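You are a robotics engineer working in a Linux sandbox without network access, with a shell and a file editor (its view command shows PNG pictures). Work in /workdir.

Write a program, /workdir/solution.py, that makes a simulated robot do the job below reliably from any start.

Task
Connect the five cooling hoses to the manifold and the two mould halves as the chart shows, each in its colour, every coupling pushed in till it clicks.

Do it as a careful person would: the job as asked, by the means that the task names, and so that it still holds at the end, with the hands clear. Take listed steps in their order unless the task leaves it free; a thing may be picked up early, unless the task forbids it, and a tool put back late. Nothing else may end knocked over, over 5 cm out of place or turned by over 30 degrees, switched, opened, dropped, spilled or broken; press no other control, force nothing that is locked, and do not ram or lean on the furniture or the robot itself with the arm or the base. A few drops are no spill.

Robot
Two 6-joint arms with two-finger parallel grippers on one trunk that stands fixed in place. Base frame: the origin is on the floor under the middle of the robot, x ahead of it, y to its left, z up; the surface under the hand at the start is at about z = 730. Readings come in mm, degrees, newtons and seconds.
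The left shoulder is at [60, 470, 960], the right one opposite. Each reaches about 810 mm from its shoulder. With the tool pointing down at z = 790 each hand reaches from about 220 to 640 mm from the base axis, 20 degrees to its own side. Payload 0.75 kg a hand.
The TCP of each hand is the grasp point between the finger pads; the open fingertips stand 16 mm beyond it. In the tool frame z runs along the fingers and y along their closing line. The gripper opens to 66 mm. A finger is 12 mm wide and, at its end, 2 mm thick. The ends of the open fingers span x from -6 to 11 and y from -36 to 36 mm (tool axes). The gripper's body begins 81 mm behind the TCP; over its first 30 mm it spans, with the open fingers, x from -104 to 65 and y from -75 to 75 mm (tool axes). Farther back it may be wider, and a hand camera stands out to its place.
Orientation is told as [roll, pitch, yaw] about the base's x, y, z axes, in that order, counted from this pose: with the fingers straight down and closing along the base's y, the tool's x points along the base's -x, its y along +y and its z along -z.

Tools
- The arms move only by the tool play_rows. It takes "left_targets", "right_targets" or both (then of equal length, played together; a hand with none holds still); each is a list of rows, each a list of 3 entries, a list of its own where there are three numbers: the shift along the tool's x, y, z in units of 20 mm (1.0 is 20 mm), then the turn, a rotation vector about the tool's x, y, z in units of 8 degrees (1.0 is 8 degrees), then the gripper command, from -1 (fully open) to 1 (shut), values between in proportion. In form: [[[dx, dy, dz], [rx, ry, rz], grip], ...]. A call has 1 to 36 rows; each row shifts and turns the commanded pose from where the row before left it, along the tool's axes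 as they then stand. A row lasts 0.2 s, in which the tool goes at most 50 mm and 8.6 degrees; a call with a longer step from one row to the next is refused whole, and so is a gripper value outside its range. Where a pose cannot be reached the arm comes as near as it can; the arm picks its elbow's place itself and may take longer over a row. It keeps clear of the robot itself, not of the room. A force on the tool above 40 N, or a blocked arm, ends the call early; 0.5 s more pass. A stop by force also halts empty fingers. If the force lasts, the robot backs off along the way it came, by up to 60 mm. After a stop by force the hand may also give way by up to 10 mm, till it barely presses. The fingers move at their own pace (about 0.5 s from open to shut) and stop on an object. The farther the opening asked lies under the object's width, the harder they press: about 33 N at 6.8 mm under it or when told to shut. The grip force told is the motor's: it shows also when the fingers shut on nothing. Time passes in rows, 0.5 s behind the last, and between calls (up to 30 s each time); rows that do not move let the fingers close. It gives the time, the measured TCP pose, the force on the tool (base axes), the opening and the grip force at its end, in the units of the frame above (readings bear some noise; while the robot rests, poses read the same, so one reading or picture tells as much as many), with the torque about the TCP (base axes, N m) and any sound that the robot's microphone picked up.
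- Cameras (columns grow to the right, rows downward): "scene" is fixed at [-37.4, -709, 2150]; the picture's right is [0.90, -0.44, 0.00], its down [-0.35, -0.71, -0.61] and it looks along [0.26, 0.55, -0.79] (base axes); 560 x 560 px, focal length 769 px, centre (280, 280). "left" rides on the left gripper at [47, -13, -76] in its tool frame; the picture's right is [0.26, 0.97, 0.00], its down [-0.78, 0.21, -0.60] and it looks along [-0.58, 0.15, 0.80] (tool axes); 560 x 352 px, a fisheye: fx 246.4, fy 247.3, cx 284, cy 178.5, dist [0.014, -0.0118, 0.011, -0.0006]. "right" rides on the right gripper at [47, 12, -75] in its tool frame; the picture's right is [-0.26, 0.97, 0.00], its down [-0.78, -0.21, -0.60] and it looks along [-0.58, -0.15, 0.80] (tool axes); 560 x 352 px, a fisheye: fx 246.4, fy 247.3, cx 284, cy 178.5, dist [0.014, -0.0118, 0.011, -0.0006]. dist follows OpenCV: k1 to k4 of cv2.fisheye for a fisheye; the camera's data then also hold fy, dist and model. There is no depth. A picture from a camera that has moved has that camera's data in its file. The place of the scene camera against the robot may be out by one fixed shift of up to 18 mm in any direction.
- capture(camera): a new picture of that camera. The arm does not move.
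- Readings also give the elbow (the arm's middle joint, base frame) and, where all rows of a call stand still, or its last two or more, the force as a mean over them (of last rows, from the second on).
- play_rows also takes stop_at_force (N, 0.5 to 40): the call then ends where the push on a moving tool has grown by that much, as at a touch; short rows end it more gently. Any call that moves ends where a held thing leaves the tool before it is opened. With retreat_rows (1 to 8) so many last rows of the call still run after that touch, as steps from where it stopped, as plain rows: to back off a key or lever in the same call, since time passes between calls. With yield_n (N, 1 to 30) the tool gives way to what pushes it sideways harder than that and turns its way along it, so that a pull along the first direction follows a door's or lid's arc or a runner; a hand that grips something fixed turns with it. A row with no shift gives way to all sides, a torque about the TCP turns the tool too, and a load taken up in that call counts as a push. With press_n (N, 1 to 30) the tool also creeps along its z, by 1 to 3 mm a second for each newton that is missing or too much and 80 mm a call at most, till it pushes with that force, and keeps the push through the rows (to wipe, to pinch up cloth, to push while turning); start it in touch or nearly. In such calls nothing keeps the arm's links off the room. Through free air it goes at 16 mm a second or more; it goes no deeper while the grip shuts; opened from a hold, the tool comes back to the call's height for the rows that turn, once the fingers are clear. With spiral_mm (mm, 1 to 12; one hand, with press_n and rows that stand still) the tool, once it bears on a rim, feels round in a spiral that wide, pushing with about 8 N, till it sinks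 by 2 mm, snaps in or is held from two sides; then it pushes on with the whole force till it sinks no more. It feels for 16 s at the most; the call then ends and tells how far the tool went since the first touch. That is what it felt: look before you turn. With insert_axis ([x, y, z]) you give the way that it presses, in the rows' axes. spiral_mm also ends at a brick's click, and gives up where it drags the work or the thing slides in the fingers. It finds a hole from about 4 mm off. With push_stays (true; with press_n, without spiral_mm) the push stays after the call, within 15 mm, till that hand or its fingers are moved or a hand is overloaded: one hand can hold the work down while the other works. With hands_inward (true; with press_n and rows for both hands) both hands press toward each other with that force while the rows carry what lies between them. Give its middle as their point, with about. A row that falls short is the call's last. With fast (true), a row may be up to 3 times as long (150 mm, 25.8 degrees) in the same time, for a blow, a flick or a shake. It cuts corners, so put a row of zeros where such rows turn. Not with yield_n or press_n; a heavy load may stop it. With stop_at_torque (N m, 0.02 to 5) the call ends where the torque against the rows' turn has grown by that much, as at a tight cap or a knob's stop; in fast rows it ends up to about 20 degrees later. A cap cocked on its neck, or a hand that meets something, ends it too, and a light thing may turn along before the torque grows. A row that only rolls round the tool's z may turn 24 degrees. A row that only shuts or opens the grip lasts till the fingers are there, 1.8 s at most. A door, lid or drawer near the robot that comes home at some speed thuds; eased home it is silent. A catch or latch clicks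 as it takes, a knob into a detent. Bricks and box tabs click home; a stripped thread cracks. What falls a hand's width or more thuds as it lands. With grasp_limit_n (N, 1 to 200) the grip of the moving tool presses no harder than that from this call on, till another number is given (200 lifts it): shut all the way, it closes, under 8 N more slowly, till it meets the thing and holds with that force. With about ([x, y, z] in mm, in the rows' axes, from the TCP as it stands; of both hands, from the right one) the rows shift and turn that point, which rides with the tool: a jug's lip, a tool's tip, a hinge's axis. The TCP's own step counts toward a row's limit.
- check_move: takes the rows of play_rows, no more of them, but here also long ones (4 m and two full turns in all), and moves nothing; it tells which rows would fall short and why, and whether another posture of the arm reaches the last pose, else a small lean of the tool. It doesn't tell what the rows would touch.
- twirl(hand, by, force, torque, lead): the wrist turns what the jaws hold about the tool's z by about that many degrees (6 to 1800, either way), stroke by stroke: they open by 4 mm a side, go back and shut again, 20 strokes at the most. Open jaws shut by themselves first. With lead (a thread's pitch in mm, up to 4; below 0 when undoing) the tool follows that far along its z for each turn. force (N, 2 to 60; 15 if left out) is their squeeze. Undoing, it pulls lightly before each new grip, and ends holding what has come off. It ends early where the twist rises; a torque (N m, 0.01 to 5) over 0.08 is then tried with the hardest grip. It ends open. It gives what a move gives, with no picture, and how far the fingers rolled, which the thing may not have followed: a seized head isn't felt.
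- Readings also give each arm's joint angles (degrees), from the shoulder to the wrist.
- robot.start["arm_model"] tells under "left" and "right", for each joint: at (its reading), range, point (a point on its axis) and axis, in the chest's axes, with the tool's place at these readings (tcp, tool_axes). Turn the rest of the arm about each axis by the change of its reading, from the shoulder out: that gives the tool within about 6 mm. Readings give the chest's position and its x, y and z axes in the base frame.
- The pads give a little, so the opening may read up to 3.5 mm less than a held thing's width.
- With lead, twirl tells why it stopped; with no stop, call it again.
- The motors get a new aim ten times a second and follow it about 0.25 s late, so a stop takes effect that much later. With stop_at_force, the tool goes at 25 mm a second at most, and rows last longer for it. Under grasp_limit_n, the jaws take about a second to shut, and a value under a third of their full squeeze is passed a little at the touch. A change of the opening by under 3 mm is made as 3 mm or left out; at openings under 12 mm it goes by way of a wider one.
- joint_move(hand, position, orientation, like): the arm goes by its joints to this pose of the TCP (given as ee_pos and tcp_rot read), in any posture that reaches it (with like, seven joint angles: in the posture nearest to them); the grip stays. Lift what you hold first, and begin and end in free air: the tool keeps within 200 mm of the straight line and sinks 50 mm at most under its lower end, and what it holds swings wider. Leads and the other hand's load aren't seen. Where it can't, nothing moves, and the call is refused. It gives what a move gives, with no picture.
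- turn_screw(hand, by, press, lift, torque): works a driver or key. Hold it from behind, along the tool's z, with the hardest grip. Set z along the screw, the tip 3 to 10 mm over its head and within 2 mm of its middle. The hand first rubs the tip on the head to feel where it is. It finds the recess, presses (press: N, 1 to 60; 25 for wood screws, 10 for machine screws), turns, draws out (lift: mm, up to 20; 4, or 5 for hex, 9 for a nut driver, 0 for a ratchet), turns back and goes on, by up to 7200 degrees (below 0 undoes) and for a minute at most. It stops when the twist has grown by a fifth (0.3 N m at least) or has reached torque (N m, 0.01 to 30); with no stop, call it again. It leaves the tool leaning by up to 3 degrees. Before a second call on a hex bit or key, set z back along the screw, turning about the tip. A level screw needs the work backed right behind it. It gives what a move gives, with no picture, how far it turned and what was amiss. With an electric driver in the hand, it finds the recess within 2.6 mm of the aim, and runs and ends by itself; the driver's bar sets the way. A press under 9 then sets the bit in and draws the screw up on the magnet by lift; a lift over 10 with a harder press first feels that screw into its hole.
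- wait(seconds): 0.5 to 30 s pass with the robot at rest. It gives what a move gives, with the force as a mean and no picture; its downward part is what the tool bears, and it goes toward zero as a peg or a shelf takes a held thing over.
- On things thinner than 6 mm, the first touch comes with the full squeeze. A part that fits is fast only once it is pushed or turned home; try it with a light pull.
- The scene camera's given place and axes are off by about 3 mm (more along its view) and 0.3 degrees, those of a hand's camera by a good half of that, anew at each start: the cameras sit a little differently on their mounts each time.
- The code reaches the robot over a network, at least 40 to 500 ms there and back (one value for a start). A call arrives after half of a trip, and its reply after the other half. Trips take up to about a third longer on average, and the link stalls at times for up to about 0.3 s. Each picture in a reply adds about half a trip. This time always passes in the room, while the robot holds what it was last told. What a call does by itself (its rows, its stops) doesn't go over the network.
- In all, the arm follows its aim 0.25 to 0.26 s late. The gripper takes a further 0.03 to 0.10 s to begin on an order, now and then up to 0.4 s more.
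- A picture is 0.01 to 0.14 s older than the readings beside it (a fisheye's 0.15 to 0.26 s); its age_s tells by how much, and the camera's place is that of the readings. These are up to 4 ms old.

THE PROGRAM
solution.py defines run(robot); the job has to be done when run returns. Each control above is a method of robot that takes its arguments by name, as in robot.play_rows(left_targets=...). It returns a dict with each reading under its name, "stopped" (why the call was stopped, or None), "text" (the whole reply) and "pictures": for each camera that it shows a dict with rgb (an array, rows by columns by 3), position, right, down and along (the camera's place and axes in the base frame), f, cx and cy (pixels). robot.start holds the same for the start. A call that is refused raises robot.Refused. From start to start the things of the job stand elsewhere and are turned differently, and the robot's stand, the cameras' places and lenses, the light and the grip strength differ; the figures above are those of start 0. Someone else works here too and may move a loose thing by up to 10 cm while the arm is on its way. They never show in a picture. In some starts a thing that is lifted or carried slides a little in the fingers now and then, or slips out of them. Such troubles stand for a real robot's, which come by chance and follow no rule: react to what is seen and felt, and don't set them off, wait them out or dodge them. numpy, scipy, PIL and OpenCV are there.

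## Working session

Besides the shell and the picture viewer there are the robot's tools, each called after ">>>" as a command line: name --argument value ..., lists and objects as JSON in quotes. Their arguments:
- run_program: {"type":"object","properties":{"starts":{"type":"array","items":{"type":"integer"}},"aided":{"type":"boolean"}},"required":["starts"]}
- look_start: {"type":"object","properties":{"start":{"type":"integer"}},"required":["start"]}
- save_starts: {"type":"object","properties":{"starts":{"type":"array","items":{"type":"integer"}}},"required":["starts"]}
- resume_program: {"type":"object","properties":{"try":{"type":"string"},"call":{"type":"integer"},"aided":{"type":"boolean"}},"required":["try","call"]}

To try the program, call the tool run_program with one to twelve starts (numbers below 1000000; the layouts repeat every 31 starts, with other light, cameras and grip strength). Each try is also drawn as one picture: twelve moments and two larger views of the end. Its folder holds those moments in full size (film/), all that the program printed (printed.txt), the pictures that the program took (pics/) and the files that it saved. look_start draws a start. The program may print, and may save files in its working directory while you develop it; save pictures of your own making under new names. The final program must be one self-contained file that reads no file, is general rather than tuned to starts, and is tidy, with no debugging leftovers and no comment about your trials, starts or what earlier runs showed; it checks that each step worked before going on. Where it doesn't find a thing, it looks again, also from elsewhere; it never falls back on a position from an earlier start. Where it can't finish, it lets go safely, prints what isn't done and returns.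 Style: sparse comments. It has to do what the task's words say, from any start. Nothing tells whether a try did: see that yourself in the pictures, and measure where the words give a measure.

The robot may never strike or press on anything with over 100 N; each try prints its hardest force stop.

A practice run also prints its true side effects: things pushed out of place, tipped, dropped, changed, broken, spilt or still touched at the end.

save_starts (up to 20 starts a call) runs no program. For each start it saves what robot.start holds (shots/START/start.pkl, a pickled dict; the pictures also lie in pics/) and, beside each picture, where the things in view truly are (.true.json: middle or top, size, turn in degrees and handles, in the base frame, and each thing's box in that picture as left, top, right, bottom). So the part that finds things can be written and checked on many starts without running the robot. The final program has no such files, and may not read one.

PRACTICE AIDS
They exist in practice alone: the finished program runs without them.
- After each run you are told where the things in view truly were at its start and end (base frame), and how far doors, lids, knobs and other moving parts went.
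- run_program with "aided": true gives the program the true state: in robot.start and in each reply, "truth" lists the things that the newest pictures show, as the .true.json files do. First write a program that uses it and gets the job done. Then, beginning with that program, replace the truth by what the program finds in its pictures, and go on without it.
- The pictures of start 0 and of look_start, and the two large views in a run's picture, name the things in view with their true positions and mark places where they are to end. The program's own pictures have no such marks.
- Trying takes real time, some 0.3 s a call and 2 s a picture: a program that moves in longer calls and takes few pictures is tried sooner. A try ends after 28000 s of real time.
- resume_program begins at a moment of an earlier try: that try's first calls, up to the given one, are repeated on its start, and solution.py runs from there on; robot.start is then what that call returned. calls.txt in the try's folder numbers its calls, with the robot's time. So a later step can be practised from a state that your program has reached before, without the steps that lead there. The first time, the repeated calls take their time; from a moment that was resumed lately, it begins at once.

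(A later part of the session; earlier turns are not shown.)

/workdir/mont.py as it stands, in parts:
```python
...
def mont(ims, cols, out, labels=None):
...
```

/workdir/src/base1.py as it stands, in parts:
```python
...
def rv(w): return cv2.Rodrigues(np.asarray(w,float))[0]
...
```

>>> run_program --starts '[3,7,4]' --aided true

```text
start 3: the program ran to its end; ended at 121 s after 108 calls; force stops 0; side effects: none; picture: runs/004_start3/film.png
truly, at the start (base frame, mm): blue hose middle [303.0, 173.0, 734.0]; blue hose coupling middle [307.0, 407.0, 738.0], turned 179.0 degrees; blue hose coupling middle [301.0, -61.0, 738.0], turned -1.0 degrees; blue hose middle [321.0, 102.0, 734.0]; blue hose coupling middle [329.0, 336.0, 738.0], turned 178.0 degrees; blue hose coupling middle [316.0, -132.0, 738.0], turned -1.0 degrees; red hose middle [345.0, 168.0, 735.0]; red hose coupling middle [345.0, 402.0, 738.0], turned -180.0 degrees; red hose coupling middle [349.0, -66.0, 738.0], turned 1.0 degrees; red hose middle [440.0, 215.0, 735.0]; red hose coupling middle [486.0, 445.0, 738.0], turned 169.0 degrees; red hose coupling middle [396.0, -15.0, 738.0], turned -11.0 degrees; yellow hose middle [462.0, 40.0, 735.0]; yellow hose coupling middle [476.0, 189.0, 738.0], turned -6.0 degrees; yellow hose coupling middle [447.0, -108.0, 738.0], turned 175.0 degrees; green riser block middle [320.0, -345.0, 755.0], turned -90.0 degrees
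truly, at the end (base frame, mm): blue hose middle [303.0, 173.0, 734.0]; blue hose coupling middle [307.0, 407.0, 738.0], turned 179.0 degrees; blue hose coupling middle [301.0, -61.0, 738.0], turned -1.0 degrees; blue hose middle [321.0, 102.0, 734.0]; blue hose coupling middle [329.0, 336.0, 738.0], turned 178.0 degrees; blue hose coupling middle [316.0, -132.0, 738.0], turned -1.0 degrees; red hose middle [345.0, 168.0, 735.0]; red hose coupling middle [345.0, 402.0, 738.0], turned -180.0 degrees; red hose coupling middle [349.0, -66.0, 738.0], turned 1.0 degrees; red hose middle [440.0, 215.0, 735.0]; red hose coupling middle [486.0, 445.0, 738.0], turned 169.0 degrees; red hose coupling middle [396.0, -15.0, 738.0], turned -11.0 degrees; yellow hose middle [462.0, 40.0, 735.0]; yellow hose coupling middle [476.0, 189.0, 738.0], turned -6.0 degrees; yellow hose coupling middle [447.0, -108.0, 738.0], turned 175.0 degrees; green riser block middle [320.0, -345.0, 755.0], turned -90.0 degrees
-13.4] -> r err [  0.6  -1.  -10.9] [-0.4  0.9 -0.1] F [5.2, 7.0, -0.6] w 65.9 0.1 stop None t 86.1 {}
75 move [341.6  -1.4 911.3] [10.6 -4.1 18.7] -> r err [-0.5  1.1 -7.6] [-0.4  0.2 -0.1] F [5.1, 9.2, -1.1] w 65.9 0.0 stop None t 88.0 {}
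77 move [ 425.6 -134.9  892.4] [ 16.7 -18.7  -4. ] -> r err [-1.9  1.3 -6.6] [-0.2  0.9  0.5] F [5.9, 5.8, -2.1] w 65.9 0.0 stop None t 90.0 {}
79 move [442.1  25.2 914.3] [ -7.4 -20.5  15.5] -> r err [ 2.   1.  11.3] [ 1.3 -0.3 -0.1] F [-2.1, -3.1, 1.1] w 65.9 0.1 stop None t 92.2 {}
81 move [300.4 -51.2 856.4] [  4.  -26.9  43.2] -> r err [ 2.3 -3.8 -3.8] [-0.5  0.1 -0.6] F [2.9, 5.7, -2.7] w 65.9 0.0 stop None t 94.6 {}
83 move [340.8   5.6 938.6] [ 2.4  7.1 69.8] -> r err [-3.9  0.4  0.5] [-0.3  0.2 -0. ] F [-4.1, -7.6, -1.1] w 65.9 0.0 stop None t 96.8 {}
85 move [378.3 -20.7 909.5] [ 13.7 -17.5  16.5] -> r err [-1.7  2.4 -7.9] [-0.8  0.8  0.7] F [5.9, 6.7, -2.0] w 65.9 0.1 stop None t 99.4 {}
87 move [ 345.6 -102.9  903.4] [13.1 -7.6 11.5] -> r err [ 3.6 -0.7 -4.5] [-0.   0.1  0.1] F [3.4, 6.2, -2.4] w 65.9 0.1 stop None t 100.9 {}
89 move [ 425. -136.  941.] [ 29.4  -0.1 -13.6] -> r err [-5.2 -1.5 -8.7] [-0.6  1.1  0.7] F [1.0, 0.2, -3.7] w 65.9 0.0 stop None t 102.7 {}
91 move [365.9  20.7 891.9] [  8.6 -14.1   1.7] -> r err [-0.2  0.1  3.2] [0.3 0.2 0.4] F [-4.2, -7.8, -0.2] w 65.9 0.1 stop None t 104.7 {}
93 move [ 364.1 -116.9  956.2] [ 24.7 -13.9  47.8] -> r err [ 0.4  1.3 -4.7] [ 0.1  0.5 -0.1] F [5.8, 6.2, -0.5] w 65.9 0.1 stop None t 107.0 {}
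95 move [446.9 -96.7 902.5] [ 13.1 -18.7  44. ] -> r err [-0.1 -0.9  2.9] [0.2 0.4 0.7] F [-4.8, -4.4, -0.4] w 65.9 0.1 stop None t 108.7 {}
97 move [371.5  22.7 892.2] [ 19.9 -16.5  12.6] -> r err [-1.4 -2.8  2.1] [-0.1 -0.   0.3] F [-3.7, -6.9, 0.4] w 65.9 0.1 stop None t 110.6 {}
99 move [341.  -72.6 954.2] [ 25.4 -17.5   8.5] -> r err [ 1.1  0.5 -5.2] [-0.2  0.4  0.2] F [3.5, 5.6, -0.4] w 65.9 0.1 stop None t 112.2 {}
101 move [332.5 -63.  909.6] [ 6.8 13.8 16.8] -> r err [-1.6  0.5  1.4] [ 0.4 -0.3  0.8] F [-5.6, -6.3, 0.3] w 65.9 0.1 stop None t 114.1 {}
103 move [ 305.8 -125.2  873.1] [28.   9.1 12. ] -> r err [ 1.9  4.  -3.6] [-0.3  0.5  0.4] F [4.7, 4.1, -1.2] w 65.9 0.0 stop None t 115.7 {}
105 move [402.2 -31.2 895.8] [11.9 -6.9 20.4] -> r err [ 0.1 -3.4  2.6] [0.5 0.3 0. ] F [-4.3, -6.9, 0.8] w 65.9 0.0 stop None t 117.5 {}
107 move [ 280. -400.  980.] [0. 0. 0.] -> r err [ 3.2  1.6 -0.4] [ 1.2 -0.2  0. ] F [3.5, 2.1, 1.0] w 65.9 0.1 stop None t 121.0 {}

start 7: the program ran to its end; ended at 119 s after 108 calls; force stops 0; side effects: none; picture: runs/004_start7/film.png
truly, at the start (base frame, mm): blue hose middle [284.0, 123.0, 734.0]; blue hose coupling middle [283.0, 357.0, 738.0], turned -179.0 degrees; blue hose coupling middle [289.0, -111.0, 738.0], turned 1.0 degrees; blue hose middle [324.0, 157.0, 734.0]; blue hose coupling middle [322.0, 391.0, 738.0], turned -179.0 degrees; blue hose coupling middle [329.0, -77.0, 738.0], turned 1.0 degrees; red hose middle [474.0, 124.0, 735.0]; red hose coupling middle [476.0, 358.0, 738.0], turned 180.0 degrees; red hose coupling middle [475.0, -110.0, 738.0], turned 0.0 degrees; red hose middle [383.0, 136.0, 735.0]; red hose coupling middle [393.0, 370.0, 738.0], turned 178.0 degrees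; red hose coupling middle [377.0, -97.0, 738.0], turned -2.0 degrees; yellow hose middle [423.0, 150.0, 735.0]; yellow hose coupling middle [426.0, 299.0, 738.0], turned -2.0 degrees; yellow hose coupling middle [419.0, 1.0, 738.0], turned 179.0 degrees; green riser block middle [320.0, -345.0, 755.0], turned -90.0 degrees
truly, at the end (base frame, mm): blue hose middle [284.0, 123.0, 734.0]; blue hose coupling middle [283.0, 357.0, 738.0], turned -179.0 degrees; blue hose coupling middle [289.0, -111.0, 738.0], turned 1.0 degrees; blue hose middle [324.0, 157.0, 734.0]; blue hose coupling middle [322.0, 391.0, 738.0], turned -179.0 degrees; blue hose coupling middle [329.0, -77.0, 738.0], turned 1.0 degrees; red hose middle [474.0, 124.0, 735.0]; red hose coupling middle [476.0, 358.0, 738.0], turned 180.0 degrees; red hose coupling middle [475.0, -110.0, 738.0], turned 0.0 degrees; red hose middle [383.0, 136.0, 735.0]; red hose coupling middle [393.0, 370.0, 738.0], turned 178.0 degrees; red hose coupling middle [377.0, -97.0, 738.0], turned -2.0 degrees; yellow hose middle [423.0, 150.0, 735.0]; yellow hose coupling middle [426.0, 299.0, 738.0], turned -2.0 degrees; yellow hose coupling middle [419.0, 1.0, 738.0], turned 179.0 degrees; green riser block middle [320.0, -345.0, 755.0], turned -90.0 degrees
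 -13.4] -> r err [ -0.1   1.5 -10. ] [-0.5  1.  -0.5] F [8.2, 12.3, 0.6] w 66.0 0.0 stop None t 84.4 {}
75 move [341.6  -1.4 911.3] [10.6 -4.1 18.7] -> r err [ 0.4  1.6 -6.2] [-0.4  0.2 -0.2] F [6.1, 10.1, -0.2] w 66.0 0.1 stop None t 86.3 {}
77 move [ 425.6 -134.9  892.4] [ 16.7 -18.7  -4. ] -> r err [-1.   2.1 -3.5] [-0.2  0.9  0.6] F [6.2, 4.8, -1.9] w 66.0 0.0 stop None t 88.3 {}
79 move [442.1  25.2 914.3] [ -7.4 -20.5  15.5] -> r err [ 0.6 -1.5 -0.1] [ 0.   0.5 -0.5] F [-3.4, -5.7, 0.4] w 66.0 0.1 stop None t 90.3 {}
81 move [300.4 -51.2 856.4] [  4.  -26.9  43.2] -> r err [ 3.6  0.4 -2.3] [-0.3  0.1 -0.4] F [4.0, 5.7, -2.7] w 66.0 0.0 stop None t 92.5 {}
83 move [340.8   5.6 938.6] [ 2.4  7.1 69.8] -> r err [-1.4  2.2  4.6] [ 0.4 -0.3 -0.2] F [-3.3, -4.5, 0.6] w 66.0 0.0 stop None t 94.8 {}
85 move [378.3 -20.7 909.5] [ 13.7 -17.5  16.5] -> r err [-2.1  1.6 -7.4] [-0.7  0.7  0.8] F [5.9, 8.0, -1.3] w 66.0 0.1 stop None t 97.4 {}
87 move [ 345.6 -102.9  903.4] [13.1 -7.6 11.5] -> r err [ 0.6  2.4 -3.3] [-0.   0.1  0.1] F [4.6, 6.8, -1.9] w 66.0 0.1 stop None t 98.7 {}
89 move [ 425. -136.  941.] [ 29.4  -0.1 -13.6] -> r err [-3.3 -1.8 -8.8] [-0.4  1.1  0.7] F [-0.9, -0.2, -3.1] w 66.0 0.1 stop None t 100.4 {}
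91 move [365.9  20.7 891.9] [  8.6 -14.1   1.7] -> r err [-1.6 -1.5  1.8] [0.1 0.4 0.4] F [-5.7, -7.5, -1.1] w 66.0 0.0 stop None t 102.3 {}
93 move [ 364.1 -116.9  956.2] [ 24.7 -13.9  47.8] -> r err [ 1.1  0.4 -3.8] [-0.1  0.7  0. ] F [6.4, 4.9, -1.0] w 66.0 0.2 stop None t 104.8 {}
95 move [446.9 -96.7 902.5] [ 13.1 -18.7  44. ] -> r err [-1.5 -3.   2.3] [0.4 0.7 0.3] F [-6.2, -5.3, 0.1] w 66.0 0.1 stop None t 106.3 {}
97 move [371.5  22.7 892.2] [ 19.9 -16.5  12.6] -> r err [-2.1 -1.1  1.9] [-0.1  0.4  0.5] F [-4.8, -7.5, 0.4] w 66.0 0.0 stop None t 108.0 {}
99 move [341.  -72.6 954.2] [ 25.4 -17.5   8.5] -> r err [-0.3  2.5 -3.6] [-0.1  0.5  0.2] F [4.4, 5.9, -0.1] w 66.0 0.0 stop None t 109.5 {}
101 move [332.5 -63.  909.6] [ 6.8 13.8 16.8] -> r err [-1.4 -1.1  2.7] [ 0.5 -0.3  0.6] F [-5.8, -7.5, -0.9] w 66.0 0.1 stop None t 111.5 {}
103 move [ 305.8 -125.2  873.1] [28.   9.1 12. ] -> r err [ 1.   2.  -2.4] [-0.1  0.5  0.6] F [5.6, 5.1, -1.8] w 66.0 0.1 stop None t 113.0 {}
105 move [402.2 -31.2 895.8] [11.9 -6.9 20.4] -> r err [-0.7 -2.4  1.9] [0.5 0.5 0.2] F [-5.4, -6.9, -1.2] w 66.0 0.0 stop None t 114.7 {}
107 move [ 280. -400.  980.] [0. 0. 0.] -> r err [ 2.4  2.6 -1.1] [1.2 0.  0.1] F [4.4, 1.8, 0.4] w 66.0 0.1 stop None t 118.4 {}

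start 4: the program ran to its end; ended at 123 s after 108 calls; force stops 0; side effects: none; picture: runs/004_start4/film.png
truly, at the start (base frame, mm): blue hose middle [290.0, 259.0, 734.0]; blue hose coupling middle [285.0, 493.0, 738.0], turned -178.0 degrees; blue hose coupling middle [298.0, 25.0, 738.0], turned 2.0 degrees; blue hose middle [336.0, 84.0, 734.0]; blue hose coupling middle [338.0, 318.0, 738.0], turned 179.0 degrees; blue hose coupling middle [340.0, -150.0, 738.0], turned 0.0 degrees; red hose middle [351.0, 202.0, 735.0]; red hose coupling middle [349.0, 436.0, 738.0], turned -180.0 degrees; red hose coupling middle [353.0, -32.0, 738.0], turned 0.0 degrees; red hose middle [422.0, 172.0, 735.0]; red hose coupling middle [412.0, 406.0, 738.0], turned -177.0 degrees; red hose coupling middle [436.0, -61.0, 738.0], turned 3.0 degrees; yellow hose middle [456.0, 179.0, 735.0]; yellow hose coupling middle [464.0, 328.0, 738.0], turned -3.0 degrees; yellow hose coupling middle [447.0, 30.0, 738.0], turned 177.0 degrees; green riser block middle [320.0, -295.0, 755.0], turned -90.0 degrees
truly, at the end (base frame, mm): blue hose middle [290.0, 259.0, 734.0]; blue hose coupling middle [285.0, 493.0, 738.0], turned -178.0 degrees; blue hose coupling middle [298.0, 25.0, 738.0], turned 2.0 degrees; blue hose middle [336.0, 84.0, 734.0]; blue hose coupling middle [338.0, 318.0, 738.0], turned 179.0 degrees; blue hose coupling middle [340.0, -150.0, 738.0], turned 0.0 degrees; red hose middle [351.0, 202.0, 735.0]; red hose coupling middle [349.0, 436.0, 738.0], turned -180.0 degrees; red hose coupling middle [353.0, -32.0, 738.0], turned 0.0 degrees; red hose middle [422.0, 172.0, 735.0]; red hose coupling middle [412.0, 406.0,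 738.0], turned -177.0 degrees; red hose coupling middle [436.0, -61.0, 738.0], turned 3.0 degrees; yellow hose middle [456.0, 179.0, 735.0]; yellow hose coupling middle [464.0, 328.0, 738.0], turned -3.0 degrees; yellow hose coupling middle [447.0, 30.0, 738.0], turned 177.0 degrees; black ejector plate middle [320.0, -418.0, 737.0], turned -90.0 degrees
27.1 -13.4] -> r err [ -2.1   1.9 -10.5] [-0.4  1.1 -0.3] F [6.5, 11.5, -0.2] w 65.9 0.0 stop None t 87.0 {}
75 move [341.6  -1.4 911.3] [10.6 -4.1 18.7] -> r err [-1.6  3.  -7.9] [-0.3  0.3  0.2] F [5.6, 8.8, -0.9] w 65.9 0.0 stop None t 89.0 {}
77 move [ 425.6 -134.9  892.4] [ 16.7 -18.7  -4. ] -> r err [-3.1  3.4 -4.4] [0.1 1.1 0.3] F [5.1, 5.3, -1.8] w 65.9 0.1 stop None t 91.0 {}
79 move [442.1  25.2 914.3] [ -7.4 -20.5  15.5] -> r err [ 0.4 -2.8  2.2] [ 0.6  0.7 -0.1] F [-6.1, -9.3, 0.2] w 65.9 0.1 stop None t 93.1 {}
81 move [300.4 -51.2 856.4] [  4.  -26.9  43.2] -> r err [ 4.2 -1.3 -4. ] [-0.4  0.3 -0.7] F [3.5, 5.9, -2.1] w 65.9 0.0 stop None t 95.3 {}
83 move [340.8   5.6 938.6] [ 2.4  7.1 69.8] -> r err [-2.2  2.8  2.8] [ 0.3 -0.1 -0. ] F [-3.9, -5.3, -0.1] w 65.9 0.0 stop None t 97.7 {}
85 move [378.3 -20.7 909.5] [ 13.7 -17.5  16.5] -> r err [-2.5  1.9 -7.1] [-0.6  0.8  0.6] F [5.0, 7.4, -1.4] w 65.9 0.0 stop None t 100.5 {}
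87 move [ 345.6 -102.9  903.4] [13.1 -7.6 11.5] -> r err [-1.5  3.6 -4.7] [0.1 0.3 0.2] F [3.4, 6.4, -1.4] w 65.9 0.0 stop None t 102.0 {}
89 move [ 425. -136.  941.] [ 29.4  -0.1 -13.6] -> r err [-3.8 -1.8 -9.9] [-0.4  1.3  0.8] F [1.5, 0.4, -2.5] w 65.9 0.0 stop None t 103.8 {}
91 move [365.9  20.7 891.9] [  8.6 -14.1   1.7] -> r err [-2.6 -1.   4.7] [0.5 0.5 0.2] F [-4.0, -8.0, -0.9] w 65.9 0.0 stop None t 105.8 {}
93 move [ 364.1 -116.9  956.2] [ 24.7 -13.9  47.8] -> r err [ 0.8  2.  -5.7] [ 0.   0.8 -0.3] F [6.1, 4.3, -0.4] w 65.9 0.1 stop None t 108.2 {}
95 move [446.9 -96.7 902.5] [ 13.1 -18.7  44. ] -> r err [-2.9 -2.6  0.6] [0.5 0.7 0.3] F [-4.9, -4.7, 0.3] w 65.9 0.1 stop None t 109.8 {}
97 move [371.5  22.7 892.2] [ 19.9 -16.5  12.6] -> r err [-1.5 -2.3  2.5] [0.1 0.2 0.4] F [-4.4, -8.3, -0.3] w 65.9 0.1 stop None t 111.8 {}
99 move [341.  -72.6 954.2] [ 25.4 -17.5   8.5] -> r err [ 0.1  2.7 -4.3] [-0.   0.4  0.3] F [3.0, 5.4, -0.7] w 65.9 0.2 stop None t 113.4 {}
101 move [332.5 -63.  909.6] [ 6.8 13.8 16.8] -> r err [-1.7  0.4  1.7] [ 0.6 -0.1  0.6] F [-5.1, -6.0, -0.7] w 65.9 0.0 stop None t 115.4 {}
103 move [ 305.8 -125.2  873.1] [28.   9.1 12. ] -> r err [-0.3  2.4 -2.6] [-0.3  0.8  0.5] F [5.0, 4.2, -2.0] w 65.9 0.1 stop None t 117.0 {}
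105 move [402.2 -31.2 895.8] [11.9 -6.9 20.4] -> r err [ 0.5 -3.7  2.6] [ 0.5  0.6 -0.1] F [-5.7, -6.1, -0.6] w 65.9 0.0 stop None t 118.9 {}
107 move [ 280. -400.  980.] [0. 0. 0.] -> r err [ 1.9  3.  -0.7] [1.3 0.3 0.1] F [3.7, 2.1, 1.1] w 65.9 0.0 stop None t 122.5 {}
```

```bash
cd /workdir; cat > st.py <<'E'
import sys; sys.path.insert(0,'src')
from base1 import *
from scipy import ndimage as ndi
class Cam:
    def __init__(s,d,p=None,R=None):
        s.d=d; s.rgb=d['rgb']; s.p=np.array(d['position'],float) if p is None else p
        s.R=Rot.from_matrix(np.array([d['right'],d['down'],d['along']]).T).as_matrix() if R is None else R
        s.f=np.array([d['f'],d.get('fy',d['f'])]); s.c=np.array([d['cx'],d['cy']]); s.k=d.get('dist') if d.get('model')=='fisheye' else None
    def proj(s,P):
        Q=(np.asarray(P,float)-s.p)@s.R
        if s.k is None: return Q[...,:2]/Q[...,2:]*s.f+s.c
        r=np.hypot(Q[...,0],Q[...,1])+1e-9; t=np.arctan2(r,Q[...,2]); t2=t*t; k=s.k
        return Q[...,:2]*(t*(1+t2*(k[0]+t2*(k[1]+t2*(k[2]+t2*k[3]))))/r)[...,None]*s.f+s.c
    def ray(s,uv):
        x=(np.asarray(uv,float)-s.c)/s.f
        if s.k is None: d=np.concatenate([x,np.ones(x.shape[:-1]+(1,))],-1)
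        else:
            r=np.linalg.norm(x,axis=-1)+1e-9; t=r.copy(); k=s.k
            for _ in range(6):
                t2=t*t; t=r/(1+t2*(k[0]+t2*(k[1]+t2*(k[2]+t2*k[3]))))
            d=np.concatenate([x*(np.sin(t)/r)[...,None],np.cos(t)[...,None]],-1)
        return (d/np.linalg.norm(d,axis=-1,keepdims=True))@s.R.T
def rings(rgb):
    f=cv2.GaussianBlur(rgb.astype(np.float32),(0,0),.6); r,g,b=f[...,0],f[...,1],f[...,2]
    y=(np.minimum(r,g)-b)/(np.maximum(r,g)+25)
    out=[]
    for th in (.2,):
        m=(y>th).astype(np.uint8)
        cs,h=cv2.findContours(m,cv2.RETR_CCOMP,cv2.CHAIN_APPROX_NONE)
        for c,hh in zip(cs,h[0] if h is not None else []):
            if hh[3]>=0 or len(c)<20: continue
            (cx,cy),(a,b_),ang=cv2.fitEllipse(c)
            A=cv2.contourArea(c)
            if abs(A/(np.pi*a*b_/4)-1)>.06 or a/b_<.35: continue
            v=cv2.getRectSubPix(f,(1,1),(cx,cy))[0,0]
            M=np.zeros(m.shape,np.uint8); cv2.drawContours(M,[c],-1,1,-1)
            if v[0]>.75*np.percentile(r[M>0],70): continue
            out.append((cx,cy,a+1,b_+1))
    return np.array(out).reshape(-1,4)
if __name__=='__main__':
    from mont import mont
    L=pickle.load(open('runs/004_start3/log.pkl','rb'))
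    ims=[]
    for n,k,o,c in L[1:]:
        if n=='capture' and k['camera']!='scene':
            cam=Cam(o['pictures'][k['camera']]); im=cam.rgb[...,::-1].copy()
            for t in L[0][2]['truth']:
                if 'coupling' in t['name']: cv2.circle(im,tuple(np.int32(cam.proj(t['centre']))),3,(0,255,0),-1)
            for r in rings(cam.rgb): cv2.circle(im,(int(r[0]),int(r[1])),3,(255,0,255),-1)
            ims.append(im)
    mont(ims[:8]+ims[-8:],4,'v/a.png')
E
python3 st.py
```

```text
(no output)
```

View /workdir/v/a.png

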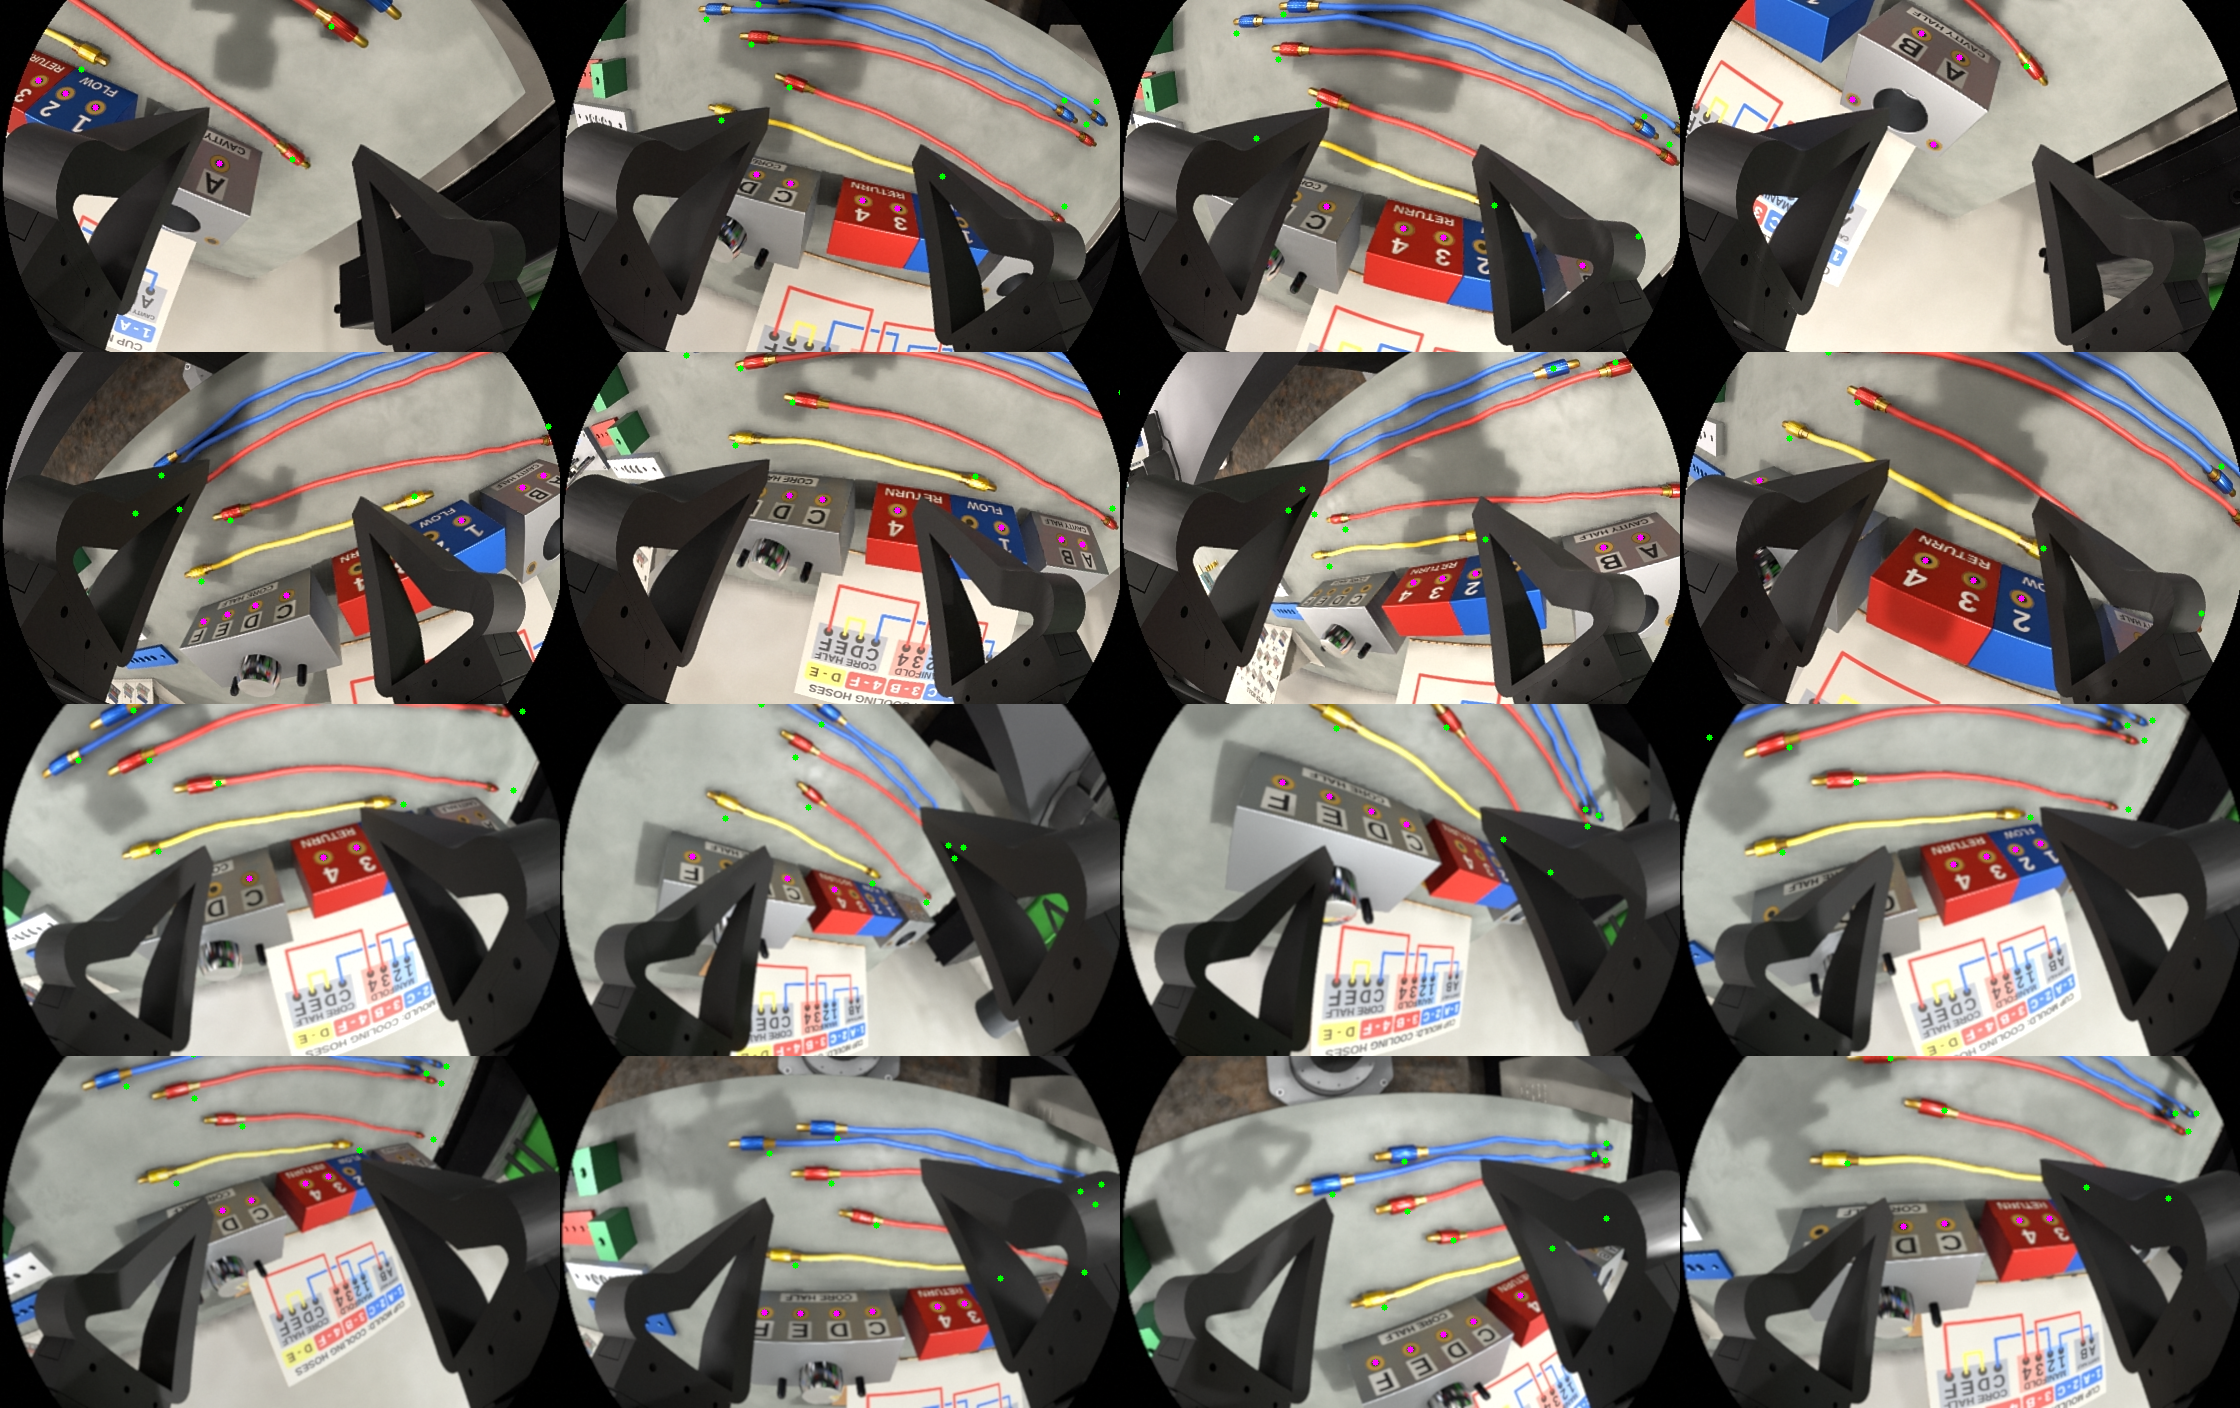

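```bash
cd /workdir; cat > st2.py <<'E'
from st import *
from scipy.optimize import least_squares
def sleeves(rgb):
    f=rgb.astype(np.float32); r,g,b=f[...,0],f[...,1],f[...,2]; out={}
    for nm,m in (('red',((r-g)/(r+20)>.38)&(g-b<.2*r)),('blue',(b-r)/(b+20)>.3)):
        n,lab,st,ce=cv2.connectedComponentsWithStats(m.astype(np.uint8))
        o=[]
        for i in range(1,n):
            if st[i,4]<25 or max(st[i,2:4])>60: continue
            x,y,w,h=st[i,:4]
            if y<2 or y+h>350: continue
            pts=np.argwhere(lab==i)[:,::-1].astype(np.int32); H=cv2.convexHull(pts); M=cv2.moments(H)
            if M['m00']>10: o.append((M['m10']/M['m00'],M['m01']/M['m00'],M['m00']+cv2.arcLength(H,True)/2))
        out[nm]=np.array(o).reshape(-1,3)
    return out
def study(run):
    L=pickle.load(open(run+'/log.pkl','rb'))
    T=[t for t in L[0][2]['truth'] if t['name'] in('red hose coupling','blue hose coupling')]
    V=[];last=L[0][2]
    for n,k,o,c in L[1:]:
        if n!='capture': last=o; continue
        h=k['camera']
        if h=='scene': sc=Cam(o['pictures'][h]); continue
        cam=Cam(o['pictures'][h]); V.append(dict(h=h,cam=cam,o=last,rg=rings(cam.rgb),sl=sleeves(cam.rgb),cmd=c[h]))
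    return L,T,V,sc
if __name__=='__main__':
  for run in sys.argv[1:]:
    L,T,V,sc=study(run)
    # ring init by triangulation voting with read poses
    P=[]
    for v in V:
        if len(v['rg']):
            d=v['cam'].ray(v['rg'][:,:2]); P+=list(v['cam'].p+d*((775-v['cam'].p[2])/d[:,2])[:,None])
    P=np.array(P); print(np.round(np.median(P,0)))
    d=sc.ray(rings(sc.rgb)[:,:2]); print(np.round(sc.p+d*((775-sc.p[2])/d[:,2])[:,None]))
    print(np.histogram(P[:,1],np.arange(-150,420,10))[0])
E
python3 st2.py runs/004_start{3,7,4}; python3 -c "
from st import *
for i in (1,17,24,30,32,34,26,21):
    s=pickle.load(open(f'shots/{i}/start.pkl','rb')); sc=Cam(s['pictures']['scene'])
    d=sc.ray(rings(sc.rgb)[:,:2]); P=sc.p+d*((775-sc.p[2])/d[:,2])[:,None]; print(i,np.round(P[np.argsort(-P[:,1])][:,:2]).astype(int).tolist())
"
```

```text
[494.  87. 775.]
[[495.  88. 775.]
 [600. 303. 775.]
 [599. 409. 775.]]
[ 8  3  1  5  9  4  1  5  7  9  2  6  6 12  4  8  2  2  1  2  2 10  4  7
 10 14  4  2 12  7  4  0  7  7  2  0  4 10  3  0  0  0  0  0  2  0  6  8
  4  0  0  5  4  2  0  0]
1 [[519, 429], [519, 386], [519, 283], [519, 240], [519, 195], [519, 151], [518, 64], [518, 20], [518, -24], [518, -68]]
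17 [[495, 183], [495, 140], [493, -35], [495, -80]]
24 []
30 [[598, 301], [494, 92]]
32 [[520, 417], [520, 373], [519, 271], [519, 183], [519, 139], [519, 51]]
34 [[517, 187], [517, 143], [517, 99], [517, 8]]
26 [[504, 131], [504, 87], [505, 1], [505, -42], [506, -85], [506, -129]]
21 [[496, 17], [496, -28], [496, -73], [496, -117]]Traceback (most recent call last):
  File "/workdir/st2.py", line 28, in <module>
    L,T,V,sc=study(run)
             ~~~~~^^^^^
  File "/workdir/st2.py", line 24, in study
    cam=Cam(o['pictures'][h]); V.append(dict(h=h,cam=cam,o=last,rg=rings(cam.rgb),sl=sleeves(cam.rgb),cmd=c[h]))
                                                                   ~~~~~^^^^^^^^^
  File "/workdir/st.py", line 34, in rings
    if abs(A/(np.pi*a*b_/4)-1)>.06 or a/b_<.35: continue
           ~^^~~~~~~~~~~~~~
ZeroDivisionError: float division by zero
```

```bash
cd /workdir; sed -i 's/if abs(A\/(np.pi/if a<3 or abs(A\/(np.pi/' st.py; cat > st3.py <<'E'
from st2 import *
from scipy.sparse import lil_matrix
OFF=np.array([0,44,146,190,234,278,366,410,454,498.])
np.set_printoptions(linewidth=200,suppress=True,precision=2)
def ba(run,x0,y0):
    L,T,V,sc=study(run)
    S=np.c_[np.full(10,x0),y0-OFF,np.full(10,775.)]
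    C=np.array([t['centre'] for t in T]); CN=[t['name'].split()[0] for t in T]
    def cam_of(v,e):
        c=v['cam']; return Cam(c.d,c.p+e[:3],rv(e[3:]/200)@c.R)
    E=np.zeros((len(V),6))
    for it,gate in enumerate((24,12,6,3,2.5)):
        obs=[]
        for i,v in enumerate(V):
            c=cam_of(v,E[i])
            def assoc(c,gate):
                o=[]
                us=c.proj(S); uc=c.proj(C)
                for r in v['rg']:
                    d=np.linalg.norm(us-r[:2],axis=1); j=d.argmin()
                    if d[j]<gate: o.append((i,j,r[0],r[1],d[j]))
                for j in range(len(C)):
                    s=v['sl'][CN[j]]
                    if len(s):
                        ex=24*16*(246/np.linalg.norm(C[j]-c.p))**2
                        d=np.linalg.norm(s[:,:2]-uc[j],axis=1)+100*((s[:,2]<.6*ex)|(s[:,2]>1.5*ex)); k=d.argmin()
                        if d[k]<gate and np.linalg.norm(s[k,:2]-c.c)<250: o.append((i,10+j,s[k,0],s[k,1],d[k]))
                return o
            if it==0:
                best=None; rng=np.random.default_rng(0)
                for t in range(400):
                    e=np.r_[0,0,0,rng.normal(0,7,3)]; o=assoc(cam_of(v,e),8); s=sum(8-a[4] for a in o)-.1*np.linalg.norm(e)
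                    if best is None or s>best[0]: best=(s,e,o)
                E[i]=best[1]; obs+=best[2]
            else: obs+=assoc(c,gate)
        obs=np.array(obs); I=obs[:,0].astype(int); J=obs[:,1].astype(int)
        def res(z):
            S=z[:30].reshape(10,3); E=z[30:].reshape(-1,6); P=np.vstack([S,C]); out=np.zeros((len(obs),2))
            for i,v in enumerate(V):
                m=I==i; out[m]=cam_of(v,E[i]).proj(P[J[m]])-obs[m,2:4]
            return np.r_[out.ravel()/.5,(E/[15,15,15,15,15,15]).ravel()]
        sp=lil_matrix((2*len(obs)+E.size,30+E.size))
        for k in range(len(obs)):
            sp[2*k:2*k+2,30+6*I[k]:36+6*I[k]]=1
            if J[k]<10: sp[2*k:2*k+2,3*J[k]:3*J[k]+3]=1
        for k in range(E.size): sp[2*len(obs)+k,30+k]=1
        r=least_squares(res,np.r_[S.ravel(),E.ravel()],jac_sparsity=sp,loss='soft_l1',max_nfev=25)
        S=r.x[:30].reshape(10,3); E=r.x[30:].reshape(-1,6)
    print(run,'rms',np.sqrt(np.mean(r.fun[:2*len(obs)]**2))*.5,len(obs)); print(S.T); print(S[0,1]-S[:,1])
    out=[]
    for i,v in enumerate(V):
        c=cam_of(v,E[i]); out.append(dict(h=v['h'],o={k:w for k,w in v['o'].items() if k!='truth'},cp=v['cam'].p,cR=v['cam'].R,p=c.p,R=c.R,n=(I==i).sum(),obs=obs[I==i],P=np.vstack([S,C]),d={k:w for k,w in v['cam'].d.items() if k!='rgb'},rg=v['rg']))
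    pickle.dump((L[0][2]['arm_model'],out),open(run+'/ba.pkl','wb'))
if __name__=='__main__':
    for run in ('runs/004_start3','runs/004_start7','runs/004_start4'):
        L,T,V,sc=study(run); P=[]
        for v in V:
            if len(v['rg']):
                d=v['cam'].ray(v['rg'][:,:2]); P+=list(v['cam'].p+d*((775-v['cam'].p[2])/d[:,2])[:,None])
        P=np.array(P); x0=np.median(P[:,0]); ys=np.arange(330,480,2.)
        y0=ys[np.argmax([np.exp(-((P[:,1,None]-(y-OFF))/8)**2).sum() for y in ys])]; print(x0,y0)
        ba(run,x0,y0)
E
time python3 st3.py
```

```text
493.6867983249039 370.0
runs/004_start3 rms 0.23137599285430469 334
[[ 509.76  509.88  509.88  509.8   509.47  509.06  508.52  508.33  508.16  508.05]
 [ 373.29  328.82  225.2   180.66  136.19   91.81    2.22  -41.77  -85.98 -130.29]
 [ 771.92  771.33  770.62  770.42  770.34  770.39  770.11  769.91  769.67  769.48]]
[  0.    44.47 148.09 192.64 237.1  281.49 371.07 415.06 459.27 503.59]
502.78527393091645 356.0
runs/004_start7 rms 0.1607177269352318 360
[[ 508.7   509.01  508.41  508.16  507.98  508.    508.26  508.19  508.34  508.34]
 [ 373.29  328.95  226.15  182.08  137.73   93.5     4.08  -40.14  -84.5  -128.76]
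 [ 773.33  772.62  773.04  773.09  773.09  773.13  772.99  773.11  773.04  773.22]]
[  0.    44.34 147.14 191.21 235.56 279.78 369.21 413.43 457.79 502.05]
509.6582939417164 426.0
runs/004_start4 rms 0.2625919562959492 366
[[507.39 507.86 508.32 508.44 508.34 508.35 508.06 508.09 507.94 508.  ]
 [423.4  379.36 276.79 232.51 187.99 143.58  53.99   9.86 -34.45 -78.62]
 [775.06 774.54 773.72 773.43 773.36 773.35 773.69 773.69 773.83 773.86]]
[  0.    44.05 146.61 190.89 235.41 279.82 369.41 413.54 457.85 502.02]
real	0m35.989s
user	0m35.295s
sys	0m1.302s
```

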